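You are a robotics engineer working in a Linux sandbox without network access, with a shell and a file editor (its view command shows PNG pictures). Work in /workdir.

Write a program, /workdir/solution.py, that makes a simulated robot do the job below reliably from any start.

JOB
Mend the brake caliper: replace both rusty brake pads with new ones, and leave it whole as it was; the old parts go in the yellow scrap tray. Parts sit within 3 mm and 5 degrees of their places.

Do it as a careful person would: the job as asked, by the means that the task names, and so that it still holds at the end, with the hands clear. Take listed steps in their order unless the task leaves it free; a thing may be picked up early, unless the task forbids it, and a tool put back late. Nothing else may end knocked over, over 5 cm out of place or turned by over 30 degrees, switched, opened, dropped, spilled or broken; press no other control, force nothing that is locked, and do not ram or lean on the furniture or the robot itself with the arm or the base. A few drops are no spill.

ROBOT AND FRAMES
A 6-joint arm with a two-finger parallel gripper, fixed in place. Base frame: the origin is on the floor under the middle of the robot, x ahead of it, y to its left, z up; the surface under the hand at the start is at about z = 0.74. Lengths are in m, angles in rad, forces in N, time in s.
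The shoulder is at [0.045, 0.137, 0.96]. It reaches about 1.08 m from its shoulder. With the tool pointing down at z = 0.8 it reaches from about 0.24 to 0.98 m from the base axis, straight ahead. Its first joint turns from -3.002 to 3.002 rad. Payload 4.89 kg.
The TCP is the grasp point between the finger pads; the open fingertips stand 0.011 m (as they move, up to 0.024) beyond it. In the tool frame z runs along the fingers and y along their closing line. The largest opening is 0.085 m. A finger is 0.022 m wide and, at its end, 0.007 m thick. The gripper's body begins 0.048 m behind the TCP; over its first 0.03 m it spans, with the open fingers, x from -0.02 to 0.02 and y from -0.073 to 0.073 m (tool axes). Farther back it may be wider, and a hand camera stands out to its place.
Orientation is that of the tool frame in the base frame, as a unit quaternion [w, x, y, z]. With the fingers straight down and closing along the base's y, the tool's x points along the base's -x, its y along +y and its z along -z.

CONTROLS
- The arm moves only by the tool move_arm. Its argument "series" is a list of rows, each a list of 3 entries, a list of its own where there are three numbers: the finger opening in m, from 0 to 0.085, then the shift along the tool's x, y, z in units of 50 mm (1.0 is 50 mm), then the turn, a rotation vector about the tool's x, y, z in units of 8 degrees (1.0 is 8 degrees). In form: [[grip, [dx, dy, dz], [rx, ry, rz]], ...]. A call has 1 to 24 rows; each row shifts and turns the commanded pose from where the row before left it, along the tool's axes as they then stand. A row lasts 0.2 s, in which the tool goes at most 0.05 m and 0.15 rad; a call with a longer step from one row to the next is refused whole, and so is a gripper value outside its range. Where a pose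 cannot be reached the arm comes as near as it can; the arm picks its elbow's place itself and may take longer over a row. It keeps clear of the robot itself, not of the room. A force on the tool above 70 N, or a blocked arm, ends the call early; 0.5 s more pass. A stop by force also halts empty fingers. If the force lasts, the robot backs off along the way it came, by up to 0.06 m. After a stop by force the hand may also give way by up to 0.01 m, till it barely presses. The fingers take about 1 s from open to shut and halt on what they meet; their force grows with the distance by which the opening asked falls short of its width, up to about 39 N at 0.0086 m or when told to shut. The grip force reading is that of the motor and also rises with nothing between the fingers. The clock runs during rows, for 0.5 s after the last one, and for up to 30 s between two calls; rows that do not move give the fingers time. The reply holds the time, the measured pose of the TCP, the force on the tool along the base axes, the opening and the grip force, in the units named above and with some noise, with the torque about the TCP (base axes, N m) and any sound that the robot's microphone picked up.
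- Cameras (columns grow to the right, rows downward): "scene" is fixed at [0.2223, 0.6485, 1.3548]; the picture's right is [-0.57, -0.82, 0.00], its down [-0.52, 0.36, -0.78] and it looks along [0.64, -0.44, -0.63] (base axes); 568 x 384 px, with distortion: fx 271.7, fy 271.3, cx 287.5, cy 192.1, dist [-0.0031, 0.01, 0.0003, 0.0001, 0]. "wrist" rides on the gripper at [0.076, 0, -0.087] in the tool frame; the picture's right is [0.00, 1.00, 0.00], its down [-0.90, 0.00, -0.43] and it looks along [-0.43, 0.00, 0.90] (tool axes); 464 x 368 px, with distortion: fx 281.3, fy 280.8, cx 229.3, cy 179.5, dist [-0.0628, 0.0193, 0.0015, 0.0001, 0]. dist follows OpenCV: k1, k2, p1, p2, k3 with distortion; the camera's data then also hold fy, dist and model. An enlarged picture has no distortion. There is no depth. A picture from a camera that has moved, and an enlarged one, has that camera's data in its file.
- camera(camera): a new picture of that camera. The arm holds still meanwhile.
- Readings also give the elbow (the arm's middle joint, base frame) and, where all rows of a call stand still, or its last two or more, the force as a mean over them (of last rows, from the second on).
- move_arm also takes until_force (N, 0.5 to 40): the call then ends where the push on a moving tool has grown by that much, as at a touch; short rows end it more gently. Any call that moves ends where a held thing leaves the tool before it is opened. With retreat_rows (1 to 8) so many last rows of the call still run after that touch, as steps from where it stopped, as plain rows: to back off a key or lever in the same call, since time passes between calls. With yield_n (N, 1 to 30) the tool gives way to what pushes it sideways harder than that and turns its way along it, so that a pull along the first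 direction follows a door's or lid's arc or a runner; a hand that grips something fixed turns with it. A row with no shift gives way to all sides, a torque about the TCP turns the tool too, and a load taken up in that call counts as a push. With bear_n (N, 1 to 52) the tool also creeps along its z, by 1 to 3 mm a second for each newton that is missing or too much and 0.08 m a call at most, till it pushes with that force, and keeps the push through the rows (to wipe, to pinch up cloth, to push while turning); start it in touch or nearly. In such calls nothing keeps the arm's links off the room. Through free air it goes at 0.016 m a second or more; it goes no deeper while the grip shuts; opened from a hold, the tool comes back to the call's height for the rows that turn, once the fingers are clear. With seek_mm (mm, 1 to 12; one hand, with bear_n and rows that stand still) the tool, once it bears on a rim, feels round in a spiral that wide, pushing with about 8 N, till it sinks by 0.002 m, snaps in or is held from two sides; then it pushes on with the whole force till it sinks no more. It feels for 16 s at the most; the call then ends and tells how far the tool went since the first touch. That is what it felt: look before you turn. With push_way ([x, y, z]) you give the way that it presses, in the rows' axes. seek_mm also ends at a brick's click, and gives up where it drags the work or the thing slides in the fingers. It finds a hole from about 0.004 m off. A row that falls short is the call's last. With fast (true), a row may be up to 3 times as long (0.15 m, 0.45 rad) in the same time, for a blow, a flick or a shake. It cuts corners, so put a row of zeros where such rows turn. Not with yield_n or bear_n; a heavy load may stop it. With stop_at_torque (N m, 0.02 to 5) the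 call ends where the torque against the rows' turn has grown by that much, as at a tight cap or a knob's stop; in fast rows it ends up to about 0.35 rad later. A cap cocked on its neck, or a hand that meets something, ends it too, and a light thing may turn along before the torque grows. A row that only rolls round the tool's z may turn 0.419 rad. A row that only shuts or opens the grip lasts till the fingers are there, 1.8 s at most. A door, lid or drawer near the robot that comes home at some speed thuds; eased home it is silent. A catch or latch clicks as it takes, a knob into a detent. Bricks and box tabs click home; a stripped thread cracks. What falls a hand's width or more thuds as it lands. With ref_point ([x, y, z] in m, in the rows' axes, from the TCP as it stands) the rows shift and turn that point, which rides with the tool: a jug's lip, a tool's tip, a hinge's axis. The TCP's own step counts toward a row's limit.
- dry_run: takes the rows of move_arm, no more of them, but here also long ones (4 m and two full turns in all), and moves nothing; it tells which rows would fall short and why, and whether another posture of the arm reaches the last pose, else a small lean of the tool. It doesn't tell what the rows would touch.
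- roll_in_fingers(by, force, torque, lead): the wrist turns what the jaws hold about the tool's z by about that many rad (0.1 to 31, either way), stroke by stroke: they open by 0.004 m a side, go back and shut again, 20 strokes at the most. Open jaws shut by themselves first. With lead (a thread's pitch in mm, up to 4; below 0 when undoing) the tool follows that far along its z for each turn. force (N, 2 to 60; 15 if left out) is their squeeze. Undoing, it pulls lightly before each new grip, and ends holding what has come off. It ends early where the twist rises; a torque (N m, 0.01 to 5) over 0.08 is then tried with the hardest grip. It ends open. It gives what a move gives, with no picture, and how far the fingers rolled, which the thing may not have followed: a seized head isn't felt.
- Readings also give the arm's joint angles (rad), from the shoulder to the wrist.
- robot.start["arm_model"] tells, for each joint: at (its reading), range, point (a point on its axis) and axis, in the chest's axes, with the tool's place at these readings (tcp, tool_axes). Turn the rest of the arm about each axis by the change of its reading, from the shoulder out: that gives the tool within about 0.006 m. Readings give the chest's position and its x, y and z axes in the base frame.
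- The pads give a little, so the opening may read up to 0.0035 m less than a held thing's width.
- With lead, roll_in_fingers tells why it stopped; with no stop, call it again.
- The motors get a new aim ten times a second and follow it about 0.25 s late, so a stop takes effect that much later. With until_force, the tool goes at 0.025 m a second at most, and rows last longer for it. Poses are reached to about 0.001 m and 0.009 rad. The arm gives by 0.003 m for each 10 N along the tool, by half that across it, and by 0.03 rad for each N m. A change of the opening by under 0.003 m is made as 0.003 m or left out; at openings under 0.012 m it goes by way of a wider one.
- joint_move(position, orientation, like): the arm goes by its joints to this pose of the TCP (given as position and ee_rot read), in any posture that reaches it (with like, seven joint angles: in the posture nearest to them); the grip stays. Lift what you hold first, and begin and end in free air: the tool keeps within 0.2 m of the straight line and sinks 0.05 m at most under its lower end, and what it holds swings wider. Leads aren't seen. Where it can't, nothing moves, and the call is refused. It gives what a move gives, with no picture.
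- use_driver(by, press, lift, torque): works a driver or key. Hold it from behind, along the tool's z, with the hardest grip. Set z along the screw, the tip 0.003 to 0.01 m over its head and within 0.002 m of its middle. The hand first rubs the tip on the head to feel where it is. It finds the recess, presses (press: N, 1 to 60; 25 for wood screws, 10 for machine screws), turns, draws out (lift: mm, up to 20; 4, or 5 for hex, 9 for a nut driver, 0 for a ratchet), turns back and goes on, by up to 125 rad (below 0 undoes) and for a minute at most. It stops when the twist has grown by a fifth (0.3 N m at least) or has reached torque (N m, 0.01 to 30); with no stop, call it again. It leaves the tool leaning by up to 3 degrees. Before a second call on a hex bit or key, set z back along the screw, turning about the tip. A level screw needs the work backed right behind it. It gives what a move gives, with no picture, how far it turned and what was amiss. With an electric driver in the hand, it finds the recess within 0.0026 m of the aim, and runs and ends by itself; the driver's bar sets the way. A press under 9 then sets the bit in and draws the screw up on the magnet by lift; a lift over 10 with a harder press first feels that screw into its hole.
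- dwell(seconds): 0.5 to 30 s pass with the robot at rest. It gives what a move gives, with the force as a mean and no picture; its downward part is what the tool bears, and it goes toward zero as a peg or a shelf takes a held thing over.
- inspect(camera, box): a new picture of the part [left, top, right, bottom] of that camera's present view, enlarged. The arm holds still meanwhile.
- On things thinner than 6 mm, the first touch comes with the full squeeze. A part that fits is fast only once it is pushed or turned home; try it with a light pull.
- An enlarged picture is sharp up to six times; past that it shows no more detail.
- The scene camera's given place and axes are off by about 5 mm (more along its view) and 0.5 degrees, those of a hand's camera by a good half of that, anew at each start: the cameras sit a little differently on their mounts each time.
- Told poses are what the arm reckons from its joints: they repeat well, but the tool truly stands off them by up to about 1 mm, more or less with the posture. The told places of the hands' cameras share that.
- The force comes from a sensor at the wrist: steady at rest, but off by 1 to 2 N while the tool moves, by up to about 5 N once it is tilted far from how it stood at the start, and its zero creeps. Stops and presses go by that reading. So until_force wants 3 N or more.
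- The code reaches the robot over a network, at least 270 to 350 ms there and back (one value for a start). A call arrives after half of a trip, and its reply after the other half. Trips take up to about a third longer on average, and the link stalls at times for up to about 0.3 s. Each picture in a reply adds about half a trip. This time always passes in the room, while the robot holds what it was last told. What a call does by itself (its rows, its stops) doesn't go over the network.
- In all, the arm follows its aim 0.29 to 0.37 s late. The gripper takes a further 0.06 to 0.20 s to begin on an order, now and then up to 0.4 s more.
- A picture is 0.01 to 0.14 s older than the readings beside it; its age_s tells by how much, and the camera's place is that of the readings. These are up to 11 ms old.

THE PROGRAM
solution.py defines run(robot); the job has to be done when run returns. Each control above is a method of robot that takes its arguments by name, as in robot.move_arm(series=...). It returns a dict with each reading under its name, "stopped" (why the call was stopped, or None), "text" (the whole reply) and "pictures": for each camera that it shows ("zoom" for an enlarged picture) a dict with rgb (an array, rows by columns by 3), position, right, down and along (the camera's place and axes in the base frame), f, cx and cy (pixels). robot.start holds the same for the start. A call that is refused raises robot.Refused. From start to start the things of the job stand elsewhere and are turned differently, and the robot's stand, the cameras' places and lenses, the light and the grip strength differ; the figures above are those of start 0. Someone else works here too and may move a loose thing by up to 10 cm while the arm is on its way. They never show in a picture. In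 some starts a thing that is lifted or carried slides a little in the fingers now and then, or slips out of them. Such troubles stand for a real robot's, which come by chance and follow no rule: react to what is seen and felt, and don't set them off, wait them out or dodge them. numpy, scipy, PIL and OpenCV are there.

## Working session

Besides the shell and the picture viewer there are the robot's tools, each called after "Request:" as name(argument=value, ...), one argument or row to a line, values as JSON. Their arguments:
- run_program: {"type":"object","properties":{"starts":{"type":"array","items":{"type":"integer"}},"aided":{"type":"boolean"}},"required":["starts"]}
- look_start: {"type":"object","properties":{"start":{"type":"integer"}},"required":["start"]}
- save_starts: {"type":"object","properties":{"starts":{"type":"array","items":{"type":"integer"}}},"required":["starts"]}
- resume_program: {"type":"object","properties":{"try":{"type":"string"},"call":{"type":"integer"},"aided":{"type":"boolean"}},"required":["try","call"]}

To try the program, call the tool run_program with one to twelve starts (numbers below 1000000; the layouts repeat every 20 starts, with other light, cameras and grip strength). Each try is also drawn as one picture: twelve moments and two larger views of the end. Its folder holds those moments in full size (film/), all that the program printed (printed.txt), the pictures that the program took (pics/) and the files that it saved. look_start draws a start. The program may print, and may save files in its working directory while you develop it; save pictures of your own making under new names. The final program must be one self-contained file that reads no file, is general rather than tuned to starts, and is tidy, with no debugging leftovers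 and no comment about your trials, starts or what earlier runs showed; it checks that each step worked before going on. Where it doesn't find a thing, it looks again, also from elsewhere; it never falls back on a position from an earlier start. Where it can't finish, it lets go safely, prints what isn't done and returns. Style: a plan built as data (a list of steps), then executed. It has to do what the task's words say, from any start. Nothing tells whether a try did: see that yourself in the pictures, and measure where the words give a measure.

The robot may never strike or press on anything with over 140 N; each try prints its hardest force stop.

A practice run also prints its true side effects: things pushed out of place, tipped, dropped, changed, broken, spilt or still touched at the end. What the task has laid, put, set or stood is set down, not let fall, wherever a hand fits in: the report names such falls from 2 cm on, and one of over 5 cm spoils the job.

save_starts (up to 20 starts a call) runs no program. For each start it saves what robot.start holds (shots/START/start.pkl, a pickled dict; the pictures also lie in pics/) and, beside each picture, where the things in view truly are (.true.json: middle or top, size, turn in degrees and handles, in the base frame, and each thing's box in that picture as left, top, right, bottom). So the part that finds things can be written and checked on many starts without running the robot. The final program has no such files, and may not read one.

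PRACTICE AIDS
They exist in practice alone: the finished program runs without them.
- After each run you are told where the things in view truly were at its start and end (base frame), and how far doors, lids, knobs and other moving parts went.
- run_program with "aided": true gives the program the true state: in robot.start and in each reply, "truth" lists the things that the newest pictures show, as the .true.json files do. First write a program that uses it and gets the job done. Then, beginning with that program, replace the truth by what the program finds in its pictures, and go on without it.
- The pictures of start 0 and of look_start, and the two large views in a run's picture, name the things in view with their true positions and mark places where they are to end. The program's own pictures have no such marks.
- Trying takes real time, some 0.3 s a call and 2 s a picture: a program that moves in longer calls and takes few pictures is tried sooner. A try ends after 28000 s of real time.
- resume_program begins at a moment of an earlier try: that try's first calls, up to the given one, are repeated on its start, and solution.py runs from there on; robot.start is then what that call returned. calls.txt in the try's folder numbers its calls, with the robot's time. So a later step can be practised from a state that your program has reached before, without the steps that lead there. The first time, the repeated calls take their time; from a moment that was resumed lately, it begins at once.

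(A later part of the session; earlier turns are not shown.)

```bash
cd /workdir; cat src/30_vision.py src/40_arm.py
```

```text
# ---------------------------------------------------------------- pictures

class Lens:
    """What is learnt about a camera: its colour cast, and how it truly sits against its told place."""

    def __init__(self):
        self.gain = np.ones(3)
        self.correction = np.eye(4)

    def balance(self, view):
        pixels = view.image[::4, ::4].reshape(-1, 3)
        top = pixels.max(1)
        plain = pixels[(top > 60) & (top < 240) & (pixels.min(1) > 0.65 * top)]
        if len(plain) > 100:
            self.gain = 1 / np.median(plain / plain.mean(1, keepdims=True), axis=0)


def told_pose(picture):
    axes = np.c_[picture['right'], picture['down'], picture['along']]
    return pose(picture['position'], Rotation.from_matrix(axes).as_matrix())


class View:
    """An undistorted picture with its camera; `hand` is the gripper's shape and pose in it."""

    def __init__(self, picture, lens, hand=None):
        self.lens, self.hand, self.told = lens, hand, told_pose(picture)
        self.focal = np.array([picture['f'], picture.get('fy', picture['f'])])
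        self.centre = np.array([picture['cx'], picture['cy']])
        rgb = np.ascontiguousarray(picture['rgb'])
        if picture.get('dist') is not None:
            matrix = np.array([[self.focal[0], 0, self.centre[0]], [0, self.focal[1], self.centre[1]], Z])
            maps = cv2.initUndistortRectifyMap(matrix, np.array(picture['dist'], float), None, matrix,
                                               rgb.shape[1::-1], cv2.CV_32FC1)
            rgb = cv2.remap(rgb, *maps, cv2.INTER_CUBIC, borderMode=cv2.BORDER_REPLICATE)
        self.image = cv2.GaussianBlur(rgb.astype(np.float32), (0, 0), 0.7)
        self.size = np.array(rgb.shape[1::-1])

    @property
    def pose(self):
        return self.told @ self.lens.correction

    def pixels(self, points):
        """Where points in the camera's frame show."""
        return points[..., :2] / np.maximum(points[..., 2:], 0.01) * self.focal + self.centre

    def project(self, points):
        return self.pixels(apply(inverse(self.pose), points))

    def contains(self, pixels, border=3):
        return ((pixels > border) & (pixels < self.size - 1 - border)).all(-1)

    def rays(self, pixels):
        slopes = (np.asarray(pixels, float) - self.centre) / self.focal
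        return unit(np.concatenate([slopes, np.ones_like(slopes[..., :1])], -1) @ self.pose[:3, :3].T)

    def on_level(self, pixels, height):
        rays, eye = self.rays(pixels), self.pose[:3, 3]
        return eye + rays * (height - eye[2]) / np.minimum(rays[..., 2:], -1e-3)

    def hidden(self, points, screens, swell=0.4 * MM):
        """Which points lie behind the hand or one of the screens (shapes with poses)."""
        result = np.zeros(len(points), bool)
        eye = self.pose[:3, 3]
        rays = unit(points - eye)
        for shape, frame in screens:
            miss = np.linalg.norm(np.cross(rays, apply(frame, shape.middle) - eye), axis=1)
            index = np.flatnonzero(~result & (miss < shape.radius))
            if len(index):
                back = inverse(frame)
                toward = points[index] - 2 * MM * rays[index]
                result[index] = shape.hides(apply(back, eye), apply(back, toward), swell)
        return result

    def sample(self, maps, layer, pixels):
        column, row = np.moveaxis(np.clip(pixels + 0.5, 0, self.size - 1).astype(int), -1, 0)
        return maps[layer, row, column]

    def shows(self, pixels):
        return self.sample(self.open_field[None], 0, pixels)

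    def outside(self, screens):
        """A mask of the pixels that are neither on the border nor covered by a screen."""
        mask = np.pad(np.ones(self.size[::-1] - 4, np.uint8), 2)
        for shape, frame in screens:
            for solid in shape.solids:
                corners = apply(inverse(self.pose) @ frame, solid.corners)
                if corners[:, 2].min() > 0.01:
                    cv2.fillConvexPoly(mask, cv2.convexHull(np.int32(self.pixels(corners))), 0)
        return mask

    @cached_property
    def open_field(self):
        return self.outside(self.screens(()))

    def without(self, screens):
        """The same view with the screens blanked out."""
        result = copy.copy(self)
        result.open_field = self.open_field & cv2.erode(self.outside(screens), np.ones((7, 7), np.uint8))
        return result

    def in_hand(self):
        """The same view in the tool's frame."""
        result = copy.copy(self)
        result.told, result.hand = inverse(self.hand[1]) @ self.told, (self.hand[0], np.eye(4))
        return result

    def screens(self, others):
        return list(others) + ([self.hand] if self.hand else [])

    @cached_property
    def colours(self):
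        """A mask for each colour of the models."""
        hue, saturation, value = cv2.split(cv2.cvtColor(self.image * self.lens.gain.astype(np.float32),
                                                        cv2.COLOR_RGB2HSV))
        vivid = (saturation > 0.3) & (saturation * value > 12)
        return np.stack([np.ones_like(vivid), vivid & ((hue > 335) | (hue < 11)),
                         vivid & (hue >= 11) & (hue < 35), vivid & (hue >= 35) & (hue < 70),
                         vivid & (hue > 200) & (hue < 245) & (saturation > 0.36),
                         ~vivid, ~vivid & (value < 95), ~vivid & (value > 45)])

    def lit(self, pixels):
        """From 0 to 1, whether there is light enough around the pixels to make anything out."""
        return np.clip(self.sample(self.brightness[None], 0, pixels) / 20 - 1, 0.1, 1)

    @cached_property
    def brightness(self):
        return cv2.dilate(self.image.max(2), np.ones((5, 5), np.uint8))

    @cached_property
    def edge_distances(self):
        """For each of eight edge directions, how many pixels it is to the next edge like that."""
        smooth = cv2.GaussianBlur(16 * np.sqrt(self.image + 8), (0, 0), 0.8)
        across, down = cv2.Sobel(smooth, cv2.CV_32F, 1, 0), cv2.Sobel(smooth, cv2.CV_32F, 0, 1)
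        channel = (across ** 2 + down ** 2).argmax(2)[..., None]
        across, down = (np.take_along_axis(slope, channel, 2)[..., 0] for slope in (across, down))
        edges = cv2.Canny(np.int16(4 * across), np.int16(4 * down), 45, 90, L2gradient=True) > 0
        sector = np.arctan2(down, across) * 8 / np.pi
        alike = [edges & (np.abs((sector - k + 4) % 8 - 4) < 1) for k in range(8)]
        return np.stack([cv2.distanceTransform(np.uint8(~mask), cv2.DIST_L2, 3) for mask in alike]).clip(0, 999)

    def on_edges(self, points, tangents, tolerance):
        """How well edge samples in the camera's frame lie on edges, and how a mm along each shows."""
        pixels = self.pixels(points)
        along = self.pixels(points + MM * tangents) - pixels
        sector = np.rint(np.arctan2(-along[..., 0], along[..., 1]) * 8 / np.pi).astype(int) % 8
        width = np.maximum(1, tolerance * self.focal[0] / np.maximum(points[..., 2], 0.05))
        closeness = 1 / (1 + (self.sample(self.edge_distances, sector, pixels) / width) ** 2)
        return (closeness - 0.3) * self.shows(pixels), along

    def on_colours(self, points, colours):
        """How well points in the camera's frame show in their colours."""
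        pixels = self.pixels(points)
        return (self.sample(self.colours, colours, pixels) - 0.5) * TELLING[colours] * self.shows(pixels)

    def edge_offsets(self, pixels, normals, reach):
        """How far along each normal the likeliest edge lies, and how strong that edge is."""
        steps = np.arange(-np.ceil(reach) - 1, np.ceil(reach) + 1.1, 0.5)
        profile = 0
        for aside in (-1.5, 0, 1.5):
            line = (pixels + aside * normals[:, ::-1] * (1, -1))[:, None] + steps[:, None] * normals[:, None]
            profile += cv2.remap(self.image, line.astype(np.float32), None, cv2.INTER_CUBIC,
                                 borderMode=cv2.BORDER_REPLICATE) / 3
        slope = np.sqrt(((profile[:, 2:] - profile[:, :-2]) ** 2).mean(2))
        before, here, after = slope[:, :-2], slope[:, 1:-1], slope[:, 2:]
        merit = np.sqrt(here) * np.exp(-(steps[2:-2] / reach) ** 2) * ((here >= before) & (here > after) & (here > 1.5))
        at = np.arange(len(pixels)), merit.argmax(1)
        bend = np.minimum(before[at] - 2 * here[at] + after[at], -1e-6)
        offsets = steps[2:-2][at[1]] + 0.25 * np.clip((before[at] - after[at]) / bend, -1, 1)
        return offsets, here[at] * (merit[at] > 0)

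    def blobs(self, colour, height, smallest, largest, join=5):
        """The patches of a colour, as points on a level, that cover an area between the given ones."""
        mask = self.colours[colour] & self.open_field
        joined = cv2.morphologyEx(mask, cv2.MORPH_CLOSE, np.ones((join, join), np.uint8))
        _, _, stats, middles = cv2.connectedComponentsWithStats(joined)
        points = self.on_level(middles[1:], height)
        depth = apply(inverse(self.pose), points)[:, 2]
        areas = stats[1:, cv2.CC_STAT_AREA] * (depth / self.focal[0]) ** 2
        return [points[k] for k in np.argsort(-areas) if smallest < areas[k] < largest]


# ---------------------------------------------------------------- fitting models to pictures

class EdgeMatch:
    """The edges of a shape in a view, each sample paired with an edge of the picture nearby."""

    def __init__(self, view, shape, frame, screens, reach):
        relative = inverse(view.pose) @ frame
        index = shape.edges_seen(inverse(relative)[:3, 3])
        self.whole = shape.lengths[index].sum()
        index = index[view.contains(view.pixels(apply(relative, shape.points[index])))]
        self.index = index = index[~view.hidden(apply(frame, shape.points[index]), screens)]
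        points = apply(relative, shape.points[index])
        self.pixels = view.pixels(points)
        along = view.pixels(points + 0.1 * MM * shape.tangents[index] @ relative[:3, :3].T) - self.pixels
        self.normals = normals = unit(along)[:, ::-1] * (1, -1)
        scale = view.focal[0] / max(np.median(points[:, 2]), 0.05) if len(index) else 1.0
        self.noise = np.hypot(0.45, 0.15 * MM * scale)
        self.reach = max(2.5, reach * scale)
        self.offsets, strength = view.edge_offsets(self.pixels, normals, self.reach) if len(index) else np.zeros((2, 0))
        self.shares = shape.lengths[index] * np.minimum(1, np.linalg.norm(along, axis=1) / (0.1 * MM * scale))
        self.clarity = np.minimum(1, strength / 5)
        slope = normals * view.focal / points[:, 2:]
        slope = np.c_[slope, -(slope * points[:, :2]).sum(1) / points[:, 2]]
        in_room = slope @ view.pose[:3, :3].T
        self.by_pose = np.c_[in_room, np.cross(shape.points[index] @ frame[:3, :3].T, in_room)]
        self.by_lens = -np.c_[slope, np.cross(points, slope)]

    @property
    def weights(self):
        width = max(self.noise, self.reach / 3)
        return 0.2 * self.shares * self.clarity / (1 + (self.offsets / width) ** 2) ** 2 / width ** 2

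    @property
    def found(self):
        """How much of each sample is there in the picture."""
        return self.shares * np.minimum(1, 2 * self.clarity) * np.exp(-(self.offsets / self.noise) ** 2 / 8)


RANDOM = np.random.default_rng(0)
TELLING = np.array([0, 1, 1, 1, 1, 0.7, 0.7, 0.3])
FREE = np.array([0.02, 0.02, 0.02, 0.3, 0.3, 0.3])
ADRIFT = np.array([0.02, 0.02, 0.02, 0.02, 0.02, 0.05])
SNUG = np.array([0.001, 0.001, 0.001, 0.02, 0.02, 0.02])
PINCHED = np.array([0.02, 0.0005, 0.02, 0.005, 0.3, 0.005])
UPRIGHT = np.array([0.02, 0.02, 0.001, 0.002, 0.002, 0.3])


def refine(shape, start, views, screens=(), slack=FREE):
    """The pose near `start` that best lays the shape's edges on those of the views."""
    frame = start
    for reach in (3, 2, 2, 1.2, 1.2, 0.8, 0.8):
        stiffness, pull = np.diag(slack ** -2.0), -difference(frame, start) / slack ** 2
        for view in views:
            match = EdgeMatch(view, shape, frame, view.screens(screens), reach * MM)
            weighted = match.by_pose.T * match.weights
            stiffness, pull = stiffness + weighted @ match.by_pose, pull + weighted @ match.offsets
        frame = nudged(frame, np.linalg.solve(stiffness, pull))
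    return frame


class Sighting:
    """A pose of a shape, and how well the views bear it out; a `loose` one must not lie inside others."""

    def __init__(self, shape, frame, views, screens=(), loose=False):
        self.pose = frame
        whole = shown = found = painted = alike = 1e-6
        points, _, colours = shape.surface
        for view in views:
            match = EdgeMatch(view, shape, frame, view.screens(screens), 0.8 * MM)
            lit = view.lit(match.pixels)
            whole, shown, found = whole + match.whole, shown + match.shares @ lit, found + match.found @ lit
            index, facing = shape.surface_seen(apply(inverse(frame), view.pose[:3, 3]))
            places = apply(frame, points[index])
            pixels = view.project(places)
            facing = facing * view.lit(pixels) * (view.contains(pixels) & ~view.hidden(places, view.screens(screens)))
            painted += facing.sum()
            alike += facing @ view.sample(view.colours, colours[index], pixels)
        self.in_sight, self.edges, self.colour = shown / whole, found / shown, alike / painted
        self.merit = shown * (self.edges + self.colour - 1.2)
        self.sure = self.in_sight > 0.15 and self.edges > 0.55 and self.colour > 0.6
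        if loose:
            gaps = [gap_between(shape, frame, *screen, MM) for screen in screens]
            sunk = max(0, -min(apply(frame, shape.corners)[:, 2].min() - BENCH_Z + 2 * MM, 0, *gaps) - shape.sinks)
            self.merit = min(self.merit, self.merit / (1 + sunk / (2 * MM)))
            self.sure &= sunk < 1.5 * MM


def likeness(shape, frames, view, tolerance):
    """How well each of many poses fits the view's edges and colours, roughly; zero where it is out of sight."""
    relative = inverse(view.pose) @ frames
    back, origins = relative[:, :3, :3].swapaxes(1, 2), relative[:, None, :3, 3]
    middles = shape.middle @ back + origins[:, 0]
    aspect = ((back @ middles[..., None])[..., 0] @ DIRECTIONS.T).argmin(1)
    edges, faces = (table[aspect] for table in shape.aspects)
    points, _, colours = shape.surface
    outline, _ = view.on_edges(shape.points[edges] @ back + origins, shape.tangents[edges] @ back, tolerance)
    return outline.mean(1) + view.on_colours(points[faces] @ back + origins, colours[faces]).mean(1)


def scattered(shape, frames, distance, count, slack):
    """For each pose, itself and others around it."""
    change = RANDOM.normal(size=(len(frames), count, 6)) * distance * slack / FREE
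    change[:, 0] = 0
    spins = Rotation.from_rotvec(change[..., 3:].reshape(-1, 3) * 1.5 / shape.radius).as_matrix()
    result = np.repeat(frames, count, axis=0)
    middles = result[:, :3, :3] @ shape.middle + result[:, :3, 3] + change[..., :3].reshape(-1, 3)
    result[:, :3, :3] = spins @ result[:, :3, :3]
    result[:, :3, 3] = middles - result[:, :3, :3] @ shape.middle
    return result


def guesses(shape, place, spread, count, upright):
    """Poses around a place: upright on the bench, or else in any way that the shape can lie or lean."""
    spins = Rotation.from_rotvec(RANDOM.uniform(-np.pi, np.pi, (count, 1)) * Z).as_matrix()
    raised = np.zeros(count)
    if not upright:
        spins = spins @ RANDOM.choice(shape.rests, count)[:, :3, :3]
        spins[::3] = Rotation.random(len(spins[::3]), RANDOM).as_matrix()
        raised[::2] = RANDOM.uniform(0, max(place[2] - BENCH_Z, 0), len(raised[::2]))
    frames = np.tile(np.eye(4), (count, 1, 1))
    frames[:, :3, :3] = spins
    frames[:, :3, 3] = place + RANDOM.uniform(-spread, spread, (count, 3)) - spins @ shape.middle
    frames[:, 2, 3] = BENCH_Z + raised - (spins[:, 2] @ shape.corners.T).min(1)
    return frames


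def climb(shape, frames, views, screens, slack):
    """The best sighting that is reached from any of many poses, by ever smaller random steps."""
    def scores(tolerance):
        return sum(likeness(shape, frames, view, tolerance) for view in views)

    size = shape.radius / 50
    score = scores(5 * size)
    for step, keep in ((5, 200), (4, 150), (3, 100), (2.5, 70), (2, 50), (1.5, 30), (1, 20), (0.7, 15), (0.4, 15)):
        tries = 1500 // keep + 5
        frames = scattered(shape, frames[np.argsort(-score)[:keep]], 0.7 * step * size, tries, slack)
        score = scores(step * size).reshape(keep, tries)
        frames, score = frames[np.arange(keep) * tries + score.argmax(1)], score.max(1)
    distinct = []
    for frame in frames[np.argsort(-score)]:
        if len(distinct) < 3 and not any(near(frame, other, 5 * size, 15 * DEG) for other in distinct):
            distinct.append(frame)
    return best_fit(shape, distinct, views, screens, slack)


def best_fit(shape, starts, views, screens=(), slack=FREE):
    fits = (refine(shape, start, views, screens, slack) for start in starts)
    return max((Sighting(shape, frame, views, screens, slack is FREE) for frame in fits), key=lambda sighting: sighting.merit)


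def search(shape, place, spread, views, screens=(), upright=False, count=6000):
    """The best sighting of a shape within about `spread` of a place."""
    slack = UPRIGHT if upright else FREE
    best = climb(shape, guesses(shape, place, spread, count, upright), views, screens, slack)
    return best_fit(shape, [best.pose @ twin for twin in shape.twins], views, screens, slack)


def fit_between_fingers(shape, expected, view):
    """The pose of a held shape in the tool's frame that explains the most of the picture."""
    def merits(frames, tolerance):
        relative = inverse(view.pose) @ frames
        back, origins = relative[:, :3, :3].swapaxes(1, 2), relative[:, None, :3, 3]
        outline, along = view.on_edges(shape.points[edges] @ back + origins, shape.tangents[edges] @ back, tolerance)
        lengths = shape.lengths[edges] * np.linalg.norm(along * (4, 1), axis=-1)
        places = points[faces] @ back + origins
        areas = np.maximum(0, -(places * (normals[faces] @ back)).sum(-1)) / places[..., 2] ** 3
        slid = np.sqrt(((shape.corners @ (frames - start)[:, :3, :3].swapaxes(1, 2)
                         + (frames - start)[:, None, :3, 3]) ** 2).sum(-1).mean(-1))
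        return ((outline * lengths).sum(1) / lengths[0].sum() - 8 * slid - (slid / 0.03) ** 2
                + (view.on_colours(places, colours[faces]) * areas).sum(1) / areas[0].sum())

    slack = PINCHED * (1, 1, 1, 30 if shape is PIN else 1, 1, 1)
    start = refine(shape, expected, [view], (), slack * (0.05, 1, 0.05, 1, 0.05, 1))
    eye = apply(inverse(start), view.pose[:3, 3])
    edges, (faces, _), (points, normals, colours) = shape.edges_seen(eye), shape.surface_seen(eye), shape.surface
    frames = start[None]
    for step, tries, keep in ((5, 3000, 100), (2, 15, 60), (1.5, 20, 40), (1, 25, 20), (0.5, 40, 10), (0.3, 50, 1)):
        frames = np.array([start, *scattered(shape, frames, step * MM, tries, slack)])
        frames = frames[np.argsort(-merits(frames, 0.4 * max(1, step) * MM))[:keep]]
    return frames[0]


def calibrate(lens, shape, start, views, screens):
    """Fit the hand camera's mount, and with it the pose of a shape on the bench seen from several sides."""
    slopes, offsets = [0.02 * np.eye(5)], [np.zeros(5)]
    for view in views:
        seen = climb(shape, scattered(shape, start[None], 6 * MM, 2000, ADRIFT), [view], screens, ADRIFT)
        if seen.sure:
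            slopes.append(np.c_[X, Y, -view.pose[:3, :3]])
            offsets.append(apply(seen.pose, shape.middle) - apply(start, shape.middle))
    step = np.linalg.lstsq(np.vstack(slopes), np.concatenate(offsets), rcond=None)[0]
    frame, lens.correction = shift(*step[:2]) @ start, lens.correction @ shift(*step[2:])
    slack = np.r_[UPRIGHT * (1, 1, 0.3, 1, 1, 1), 0.002, 0.002, 0.006, [0.3 * DEG] * 3]
    for reach in (2, 1.5, 1.5, 1.2, 1, 1, 0.8, 0.8, 0.6, 0.6):
        stiffness = np.diag(slack ** -2.0)
        pull = -np.r_[difference(frame, start), difference(lens.correction, np.eye(4))] / slack ** 2
        for view in views:
            match = EdgeMatch(view, shape, frame, view.screens(screens), reach * MM)
            slopes = np.c_[match.by_pose, match.by_lens]
            weighted = slopes.T * match.weights * 0.3
            stiffness, pull = stiffness + weighted @ slopes, pull + weighted @ match.offsets
        step = np.linalg.solve(stiffness, pull)
        frame, lens.correction = nudged(frame, step[:6]), lens.correction @ nudged(np.eye(4), step[6:])
    return frame


# ---------------------------------------------------------------- the arm and its cameras

DOWN = turn(Y, np.pi)
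SHOULDER = np.array([0.06, 0, 0.96])
WRIST_LENGTH, WRIST_OFFSET, WRIST_LINK = 0.242, 0.134, 0.1
NEAREST, FARTHEST = 0.165, 0.808
MOST_TILT = 56 * DEG
CEILING = BENCH_Z + 0.28
GIVE = 0.33 * MM


def wrist_angles(tools):
    """The turn of the first joint, and the pitch, sway and roll of the wrist, for one or many tool poses."""
    x, y, _ = (tools[..., :3, 3] - WRIST_LENGTH * tools[..., :3, 2] - SHOULDER).T
    first = (np.arctan2(y, x) - np.arcsin(np.minimum(1, WRIST_OFFSET / np.hypot(x, y))))[..., None]
    rest = Rotation.from_rotvec(-first * Z) * Rotation.from_matrix((tools @ DOWN)[..., :3, :3])
    return np.concatenate([first, rest.as_euler('YXZ')], -1)


def wrist_joints(tool):
    """The middles of the two joint housings between the wrist and the forearm."""
    first, pitch, _, _ = wrist_angles(tool)
    frame = pose(apply(tool, -WRIST_LENGTH * Z)) @ turn(Z, first) @ turn(Y, pitch)
    return apply(frame, [(-WRIST_LINK, 0, 0), (-WRIST_LINK, -WRIST_OFFSET, 0)])


def wrist_reach(tools):
    """How far ahead of the shoulder the forearm ends, and how far it could at that height."""
    x, y, z = (tools[..., :3, 3] - WRIST_LENGTH * tools[..., :3, 2] - SHOULDER).T
    first, pitch, _, _ = wrist_angles(tools).T
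    ahead = x * np.cos(first) + y * np.sin(first) - WRIST_LINK * np.cos(pitch)
    return ahead, np.sqrt(FARTHEST ** 2 - (z + WRIST_LINK * np.sin(pitch)) ** 2)


def within_reach(tool):
    """The tool pose, moved toward the robot or away from it as far as the elbow needs."""
    ahead, most = wrist_reach(tool)
    if NEAREST <= ahead <= most:
        return tool
    return pose(apply(turn(Z, wrist_angles(tool)[0]), (np.clip(ahead, NEAREST, most) - ahead) * X)) @ tool


def strain(tools):
    """How awkward each of many tool poses is; infinite for those that are not to be used."""
    _, pitch, _, roll = wrist_angles(tools).T
    tilt = np.arccos(np.clip(-tools[:, 2, 2], -1, 1))
    cost = (tilt / (45 * DEG)) ** 2 + 0.5 * (pitch / (45 * DEG)) ** 2 + 0.5 * (roll / (150 * DEG)) ** 2
    ahead, most = wrist_reach(tools)
    leeway = np.minimum(ahead - NEAREST, most - ahead)
    cost += 20 * np.maximum(0, 0.04 - leeway)
    return np.where((tilt < MOST_TILT) & (np.abs(roll) < 166 * DEG) & (leeway > 0), cost, np.inf)


def way(start, end, step, swivel=0.13):
    """Tool poses along a straight line, turning the way that keeps the wrist within its range."""
    def blend(share):
        first, *rest = angles[0] + share * (angles[1] - angles[0])
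        rotation = Rotation.from_rotvec(first * Z) * Rotation.from_euler('YXZ', rest)
        return within_reach(pose(start[:3, 3] + share * (end - start)[:3, 3], rotation.as_matrix()) @ DOWN)

    angles = wrist_angles(np.array([start, end]))
    count = int(max(apart(start, end)[0] / step, np.abs(angles[1] - angles[0])[3] / swivel / 2)) + 1
    while True:
        poses = [blend(k / count) for k in range(count + 1)]
        longest = np.max([np.divide(apart(a, b), (step, swivel)) for a, b in zip(poses, poses[1:])])
        if longest <= 1:
            return poses[1:]
        count = int(count * longest) + 1


class Arm:
    """Moves by absolute poses. `aim` is the commanded pose, `pose` the measured one."""

    def __init__(self, robot):
        self.robot, self.sounds = robot, ''
        self.read(robot.start)
        self.aim, self.grip = self.pose, OPEN

    def read(self, reply):
        w, x, y, z = reply['ee_rot']
        self.pose = pose(reply['position'], Rotation.from_quat([x, y, z, w]).as_matrix())
        self.width = reply['grip_width']
        self.sounds += str(reply.get('heard') or '')

    def rows(self, poses):
        changes = (difference(inverse(a) @ b, np.eye(4)) for a, b in zip([self.aim, *poses], poses))
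        return [[float(self.grip), (change[:3] / 0.05).tolist(), (change[3:] / (8 * DEG)).tolist()]
                for change in np.round(list(changes), 7)]

    def reaches(self, *targets):
        if not np.isfinite(strain(np.array(targets))).all():
            return False
        poses = [self.aim]
        for target in targets:
            poses += way(poses[-1], target, 0.5, 1.5)
        return 'fall short' not in self.robot.dry_run(series=self.rows(poses[1:]))['text']

    def move(self, *targets, step=0.045, **options):
        """Go through the targets and come to rest; tells whether a touch ended the move."""
        poses = [self.aim]
        for target in targets:
            poses += way(poses[-1], target, step)
        return self.follow(poses[1:] + 2 * poses[-1:], **options)

    def follow(self, poses, **options):
        for first in range(0, len(poses), 24):
            stretch = poses[first:first + 24]
            reply = self.robot.move_arm(series=self.rows(stretch), **options)
            self.read(reply)
            stopped = reply['stopped'] or ''
            if 'as much as was asked' in stopped:
                line = unit(stretch[-1][:3, 3] - self.aim[:3, 3])
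                last = min([self.aim, *stretch], key=lambda tool: np.dot(apart(tool, self.pose), (1, 0.1)))
                self.aim = pose(line * (line @ (self.pose - last)[:3, 3])) @ last
                return True
            if stopped or 'out of reach' in reply['text']:
                self.aim = self.pose
                raise Setback(stopped.split(';')[0] or 'a pose was out of reach')
            self.aim = stretch[-1]
        return False

    def settle(self, *targets, step=0.045):
        """Move, and then take out what the arm is off by."""
        self.move(*targets, step=step)
        for _ in range(3):
            if near(self.pose, targets[-1], 0.5 * MM, 0.3 * DEG):
                return
            self.aim = nudged(targets[-1], 0.7 * difference(self.pose, targets[-1]))
            self.move(targets[-1])

    def jaws(self, opening):
        self.grip = opening
        self.follow(3 * [self.aim])


class Eyes:
    """Takes pictures, and returns them as views."""

    def __init__(self, robot, arm):
        self.robot, self.arm = robot, arm
        self.lens, self.scene_lens = Lens(), Lens()
        self.frame = View(robot.camera(camera='wrist')['pictures']['wrist'], self.lens)
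        self.lens.balance(self.frame)
        self.mounts = [inverse(arm.pose) @ self.frame.told]
        self.mount = self.mounts[0]

    def scene(self):
        view = View(self.robot.camera(camera='scene')['pictures']['scene'], self.scene_lens)
        self.scene_lens.balance(view)
        return view

    def from_hand(self, picture):
        told = told_pose(picture)
        self.mounts.append(inverse(self.arm.pose) @ told)
        self.mount = nudged(self.mount, np.median([difference(mount, self.mount) for mount in self.mounts], axis=0))
        return View(picture, self.lens, (hand_shape(round(self.arm.width, 3), True), told @ inverse(self.mount)))

    def wide(self):
        return self.from_hand(self.robot.camera(camera='wrist')['pictures']['wrist'])

    def close_up(self, points, margin=0.012):
        """An enlarged view of the points."""
        seen = apply(inverse(self.arm.pose @ self.mount @ self.lens.correction), points)
        size = self.frame.size
        pixels = np.clip(self.frame.pixels(seen), 0, size)
        extent = np.ptp(pixels, axis=0) + 2 * margin * self.frame.focal / seen[:, 2].mean()
        half = size / 2 * np.clip((extent / size).max(), 1 / 6, 0.95)
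        middle = np.clip((pixels.min(0) + pixels.max(0)) / 2, half, size - half)
        corners = np.rint(np.r_[middle - half, middle + half]).astype(int).tolist()
        return self.from_hand(self.robot.inspect(camera='wrist', box=corners)['pictures']['zoom'])

    def facing(self, point, yaw, distance):
        """The pose of the downward tool whose camera looks at the point."""
        tool = turn(Z, yaw) @ DOWN
        return pose(point - apply(tool @ self.mount, distance * Z)) @ tool
```

```bash
cd /workdir; cat src/50_bench.py
```

```text
# ---------------------------------------------------------------- what is on the bench

class Thing:
    """Something on the bench. Its pose is None while it is not found, or in the hand."""

    def __init__(self, name, shape, berth=0.0, kind=None, seat=None):
        self.name, self.shape, self.berth, self.kind, self.seat = name, shape, berth, kind, seat
        self.pose, self.latched = None, False

    @property
    def middle(self):
        return apply(self.pose, self.shape.middle)


class Bench:
    """Finds the things, and moves the hand among them. `load` is the held shape with its pose in the hand."""

    def __init__(self, arm, eyes):
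        self.arm, self.eyes = arm, eyes
        self.caliper, self.tray = Thing('caliper', CALIPER), Thing('tray', TRAY, 1 * MM)
        self.stand, self.leaflet = Thing('stand', STAND, 1 * MM), Thing('leaflet', LEAFLET, 15 * MM)
        self.parts = {name: Thing(name, kind.shape, 0, kind, seat) for name, (kind, seat) in PARTS.items()}
        self.load = None

    def known(self, *without):
        things = [self.caliper, self.tray, self.stand, self.leaflet, *self.parts.values()]
        return [thing for thing in things if thing.pose is not None and thing not in without]

    def screens(self, *without):
        return [(thing.shape, thing.pose) for thing in self.known(*without)]

    def room_for(self, shape, frame, *without):
        """The clearance between a shape and the things."""
        return min([gap_between(shape, frame, thing.shape, thing.pose, 0.03 + thing.berth) - thing.berth
                    for thing in self.known(*without)], default=0.03)

    def room_around(self, points, *without):
        """The clearance between each point and the things."""
        return np.min([np.ones(len(points))] + [thing.shape.distance(apply(inverse(thing.pose), points)) - thing.berth
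                                                for thing in self.known(*without)], axis=0)

    def room(self, tool, opening, *without):
        """The clearance of the hand and the wrist from the things, and from the bench."""
        hand, joints = hand_shape(round(opening, 3)), wrist_joints(tool)
        return (min(self.room_for(hand, tool, *without), self.room_around(joints, *without).min() - 0.08),
                min(apply(tool, hand.corners)[:, 2].min(), joints[:, 2].min() - 0.09) - BENCH_Z)

    def headroom(self, tool):
        """The clearance of the hand as it is, with its load."""
        if self.load is None:
            return min(self.room(tool, max(self.arm.width, self.arm.grip)))
        shape, frame = self.load[0], tool @ self.load[1]
        return min(*self.room(tool, self.arm.width), self.room_for(shape, frame),
                   apply(frame, shape.corners)[:, 2].min() - BENCH_Z)

    def rise(self, tool):
        """How far a tool pose has to be raised for the hand and its load to be well clear."""
        most = max(0, CEILING - tool[2, 3])
        return next((rise for rise in np.arange(0, most, 0.012) if self.headroom(shift(z=rise) @ tool) > 0.018), most)

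    def route(self, target):
        """Waypoints to the target: up, across and down. A load is carried no higher than it has to be."""
        start = self.arm.aim
        height = min(start[2, 3] + 0.045, target[2, 3]) if self.load else max(start[2, 3], target[2, 3])
        ends = [shift(z=height - end[2, 3]) @ end for end in (start, target)]
        tools = [ends[0], *way(*ends, 0.025, 0.25)]
        rises = [self.rise(tool) for tool in tools]
        if self.load:
            return [shift(z=max(rises[max(0, k - 1):k + 2])) @ tool for k, tool in enumerate(tools)] + [target]
        return [shift(z=max(rises)) @ end for end in ends] + [target]

    def look_at(self, shape, frame, distance, part=None, used=()):
        """Aim the hand's camera at a shape, from a side that shows it well and is not among those used."""
        def cost(tool):
            eye = apply(tool, self.eyes.mount[:3, 3])
            hidden = np.any([np.zeros(len(points), bool)]
                            + [other.hides(apply(inverse(place), eye), apply(inverse(place), points), -MM)
                               for other, place in self.screens(part)], axis=0)
            twist = abs(wrist_angles(tool)[3] - wrist_angles(self.arm.aim)[3])
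            repeats = sum(apart(tool, other)[1] < 80 * DEG for other in used)
            return strain(tool[None])[0] + 3 * hidden.mean() + 0.2 * twist + 3 * repeats

        self.arm.grip = OPEN
        points, middle = apply(frame, shape.points[::5]), apply(frame, shape.middle)
        for extra in (0, 0.06, 0.12):
            tools = [self.eyes.facing(middle, yaw * DEG, distance + extra) for yaw in range(0, 360, 30)]
            for tool in sorted((tool for tool in tools if np.isfinite(strain(tool[None]))), key=cost):
                if self.headroom(tool) > 0.02 and self.arm.reaches(tool):
                    self.arm.move(*self.route(tool))
                    return True
        return False

    def overviews(self, centre, stations):
        """Wide views around a place; a station is how far ahead and to the left, from which yaw and distance."""
        ahead = heading(centre if self.caliper.pose is None else self.caliper.pose[:3, 0])
        if self.load is None:
            self.arm.grip = OPEN
        for forward, left, yaw, distance in stations:
            point = apply(shift(*centre[:2], BENCH_Z) @ turn(Z, ahead), (forward, left, 0))
            tool = self.eyes.facing(point, ahead + yaw * DEG, distance)
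            if self.headroom(tool) > 0.02 and self.arm.reaches(tool):
                self.arm.move(*self.route(tool))
                yield self.eyes.wide()

    def find_caliper(self):
        def sightings(view):
            places = [place for place in view.blobs(RED, BENCH_Z + 0.05, 0.0005, 0.04)
                      if 0.3 < np.hypot(*place[:2]) < 1.05]
            found = [search(CALIPER, place, 0.04, [view], upright=True, count=3000) for place in places[:4]]
            return sorted((each for each in found if each.edges + each.colour > 1.1), key=lambda each: -each.merit)

        sweep = (view for angle in (0, 35, 70, -35, -70)
                 for view in self.overviews(apply(turn(Z, angle * DEG), 0.55 * X), [(0, 0, 0, 0.42)]))
        for view in itertools.chain([self.eyes.scene()], sweep):
            for rough in sightings(view):
                for closer in self.overviews(rough.pose[:3, 3], [(-0.04, 0, 0, 0.41)]):
                    self.eyes.lens.balance(closer)
                    seen = search(CALIPER, rough.pose[:3, 3], 0.05, [closer], upright=True, count=3000)
                    seen = climb(CALIPER, scattered(CALIPER, seen.pose[None], 5 * MM, 1000, ADRIFT), [closer], (), ADRIFT)
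                    if seen.sure:
                        return self.measure_caliper(seen.pose)
        raise Impasse('the caliper is nowhere to be seen')

    def measure_caliper(self, rough):
        """Look from several sides, which also tells how the hand's camera sits."""
        yaw = heading(rough[:3, 0] * np.sign(rough[:2, 0] @ rough[:2, 3]))
        frame = shift(*rough[:2, 3], BENCH_Z) @ turn(Z, yaw)
        middle, views = apply(frame, 0.06 * Z), []
        for side, lean in ((0, 0), (90, 0), (0, 20), (-90, 0)):
            tool = self.eyes.facing(middle, yaw + side * DEG, 0.23)
            tool = pose(middle) @ turn(frame[:3, 1], lean * DEG) @ pose(-middle) @ tool
            if self.arm.reaches(tool):
                self.arm.move(*self.route(tool))
                views.append(self.eyes.close_up(middle[None], 0.075))
        fitted = [part for part in self.parts.values() if part.kind is not NEW_KIND]
        frame = calibrate(self.eyes.lens, CALIPER, frame, views, [(part.shape, frame @ part.seat) for part in fitted])
        if not Sighting(CALIPER, frame, views).sure:
            raise Setback('the caliper could not be measured')
        self.caliper.pose = max((frame, frame @ turn(Z, np.pi)), key=lambda each: sum(
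            Sighting(PIN, each @ part.seat, views, [(CALIPER, each)]).merit for part in fitted if part.kind is PIN_KIND))
        for part in fitted:
            part.pose = self.caliper.pose @ part.seat

    def survey(self):
        self.find_caliper()
        centre = self.caliper.middle
        views = list(self.overviews(centre, WHOLE_BENCH[:3]))
        scene = self.eyes.scene()
        for thing, spread, seen_in in ((self.leaflet, 0.4, [*views, scene]), (self.stand, 0.35, views)):
            blanked = [view.without(self.screens()) for view in seen_in]
            seen = search(thing.shape, centre, spread, blanked, self.screens(), upright=True, count=30000)
            thing.pose = seen.pose if seen.edges > 0.45 else None
        self.find_tray(itertools.chain(views, self.overviews(centre, WHOLE_BENCH[3:])))
        pads = [part for part in self.parts.values() if part.kind is NEW_KIND]
        for pad in pads:
            self.locate(pad, views)
        for pad, frame in zip(pads, sorted((pad.pose for pad in pads), key=lambda each: -each[2, 2])):
            pad.pose = frame

    def find_tray(self, views):
        for view in views:
            for place in view.blobs(YELLOW, BENCH_Z, 0.008, 0.06):
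                seen = search(TRAY, place, 0.08, [view], self.screens(self.tray), upright=True, count=3000)
                if seen.in_sight > 0.45 and seen.edges > 0.45 and seen.colour > 0.75:
                    self.tray.pose = shift(*seen.pose[:2, 3], BENCH_Z) @ turn(Z, heading(seen.pose[:3, 0]))
                    return
        raise Impasse('the scrap tray is nowhere to be seen')

    def clues(self, part, views):
        """Poses where the part may be: where it was left, then what ever wider looks suggest."""
        if part.pose is None:
            views = itertools.chain(views, self.overviews(self.caliper.middle, WHOLE_BENCH[3:]))
        else:
            yield part.pose
            views = itertools.chain(self.overviews(part.middle, CLOSE_BY), self.overviews(self.caliper.middle, WHOLE_BENCH))
        for view in views:
            found = [search(part.shape, place, spread, [blanked], self.screens(part), count=count)
                     for blanked, place, spread, count in self.leads(part, view)]
            yield from (each.pose for each in sorted(found, key=lambda each: -each.merit) if each.merit > 0)

    def leads(self, part, view):
        """Where to search a wide view: at unexplained patches of the part's colour, or else all over it."""
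        on_top = self.caliper.pose[:3, 3] + 0.1 * Z
        if part.kind.colour == STEEL:
            return [(view.without(self.screens(part, self.tray)), view.on_level(view.size / 2, BENCH_Z + 0.01), 0.17, 60000),
                    (view.without(self.screens(part, self.caliper)), on_top, 0.07, 20000)]
        blanked = view.without([(thing.shape, thing.pose) for thing in self.known(part) if thing is self.leaflet
                                or any(solid.colour == part.kind.colour for solid in thing.shape.solids)])
        leads = []
        for place in blanked.blobs(part.kind.colour, BENCH_Z + 0.02, 0.0001, 0.012)[:3]:
            if view.hidden(place[None], [(CALIPER, self.caliper.pose)])[0]:
                place = view.on_level(view.project(place), on_top[2])
            leads.append((blanked, place, 0.03, 6000))
        return leads

    def taken(self, part, frame):
        middle = apply(frame, part.shape.middle)
        return any(np.linalg.norm(other.middle - middle) < 0.006
                   or other.shape.distance(apply(inverse(other.pose), middle)) < -MM
                   for other in self.known(part) if other.kind)

    def examine(self, part, frame, least):
        """The part's pose as seen from two or three sides, if it is at about the given one."""
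        def worth(sighting):
            # Little shows of a pad in its slot, so it could pass for one that is turned over.
            seated = shape is not PIN and any(near(sighting.pose, seat, 5 * MM, 10 * DEG) for seat in seats)
            return sighting.merit * (2 if seated else 1)

        shape, screens = part.shape, self.screens(part)
        seats = [self.caliper.pose @ seat for kind, seat in PARTS.values() if kind is part.kind]
        seats = [seat for seat in seats if apart(seat, frame)[0] < 0.1 and not self.taken(part, seat)]
        if shape is PIN:
            seats = [seat @ shift(-proud) for seat in seats for proud in np.arange(0, 0.08, 0.0075)]
        views, used = [], []
        while len(views) < 3 and self.look_at(shape, frame, 0.23, part, used):
            used.append(self.arm.aim)
            views.append(self.eyes.close_up(apply(frame, shape.corners), 0.02))
            seen = max((best_fit(shape, [start], views, screens) for start in [frame, *seats]), key=worth)
            seen = max((best_fit(shape, [seen.pose @ twin], views, screens) for twin in shape.twins), key=worth)
            if not seen.sure or seen.edges < 0.7:
                seen = max(seen, search(shape, apply(frame, shape.middle), 0.03, views, screens), key=worth)
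            frame = seen.pose
            if self.taken(part, frame) or seen.edges + seen.colour < 1.1:
                return None
            if seen.sure and min(seen.edges, seen.colour) > least and len(views) > 1:
                return shift(z=max(0, BENCH_Z - apply(frame, shape.corners)[:, 2].min())) @ frame
        return None

    def locate(self, part, views=()):
        """Follow up all clues; if none gives a clear sighting, do so again and settle for less."""
        for least in (0.65, 0.55):
            for clue in self.clues(part, views):
                frame = self.examine(part, clue, least)
                if frame is not None:
                    part.pose = min((frame @ same for same in part.kind.alike), key=lambda each: apart(each, clue)[1])
                    return
        raise Impasse(f'the {part.name} is nowhere to be seen')

    def free_spots(self, part, start, barred):
        """A few roomy places on the bench before the caliper, the best first."""
        grid = itertools.product(np.arange(-0.21, -0.05, 0.02), np.arange(-0.36, 0.37, 0.02), [0])
        spots = apply(self.caliper.pose, list(grid))
        room = self.room_around(spots, part) - part.shape.radius
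        cost = (np.linalg.norm(spots - start, axis=1) + 6 * np.maximum(0, 0.05 - room) + 5 * (room < 0.01)
                + 5 * np.maximum(0, np.abs(np.hypot(spots[:, 0], spots[:, 1]) - 0.64) - 0.13))
        chosen = []
        for spot in spots[np.argsort(cost)]:
            if len(chosen) < 4 and all(np.linalg.norm((spot - other)[:2]) > 0.07 for other in chosen + barred):
                chosen.append(spot)
        return chosen

    def looks_bare(self, shape, frame, colour):
        """Whether a new picture shows nothing but a surface of that colour where the load is to be laid."""
        view = self.eyes.wide()
        view = view.without([(self.load[0], view.hand[1] @ self.load[1]), *self.screens(self.tray)])
        points = apply(frame, shape.surface[0][::5])
        points[:, 2] = points[:, 2].min()
        pixels = view.project(points)
        shown = view.shows(pixels) & ~view.hidden(points, self.screens(), -MM)
        return np.mean(shown & ~view.sample(view.colours, colour, pixels)) < 0.15


WHOLE_BENCH = [(-0.07, 0.26, 0, 0.4), (-0.07, -0.02, 0, 0.4), (-0.07, -0.3, 0, 0.4), (0.03, -0.3, 90, 0.4),
               (0.03, -0.1, 90, 0.4), (0.03, 0.1, -90, 0.4), (0.03, 0.3, -90, 0.4), (-0.22, 0.2, 0, 0.4),
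               (-0.22, -0.2, 0, 0.4), (0, -0.42, -45, 0.4), (0, 0.42, 45, 0.4)]
CLOSE_BY = [(0.02, 0, 0, 0.3), (0, 0.02, 100, 0.3), (0, -0.02, -100, 0.3)]
```

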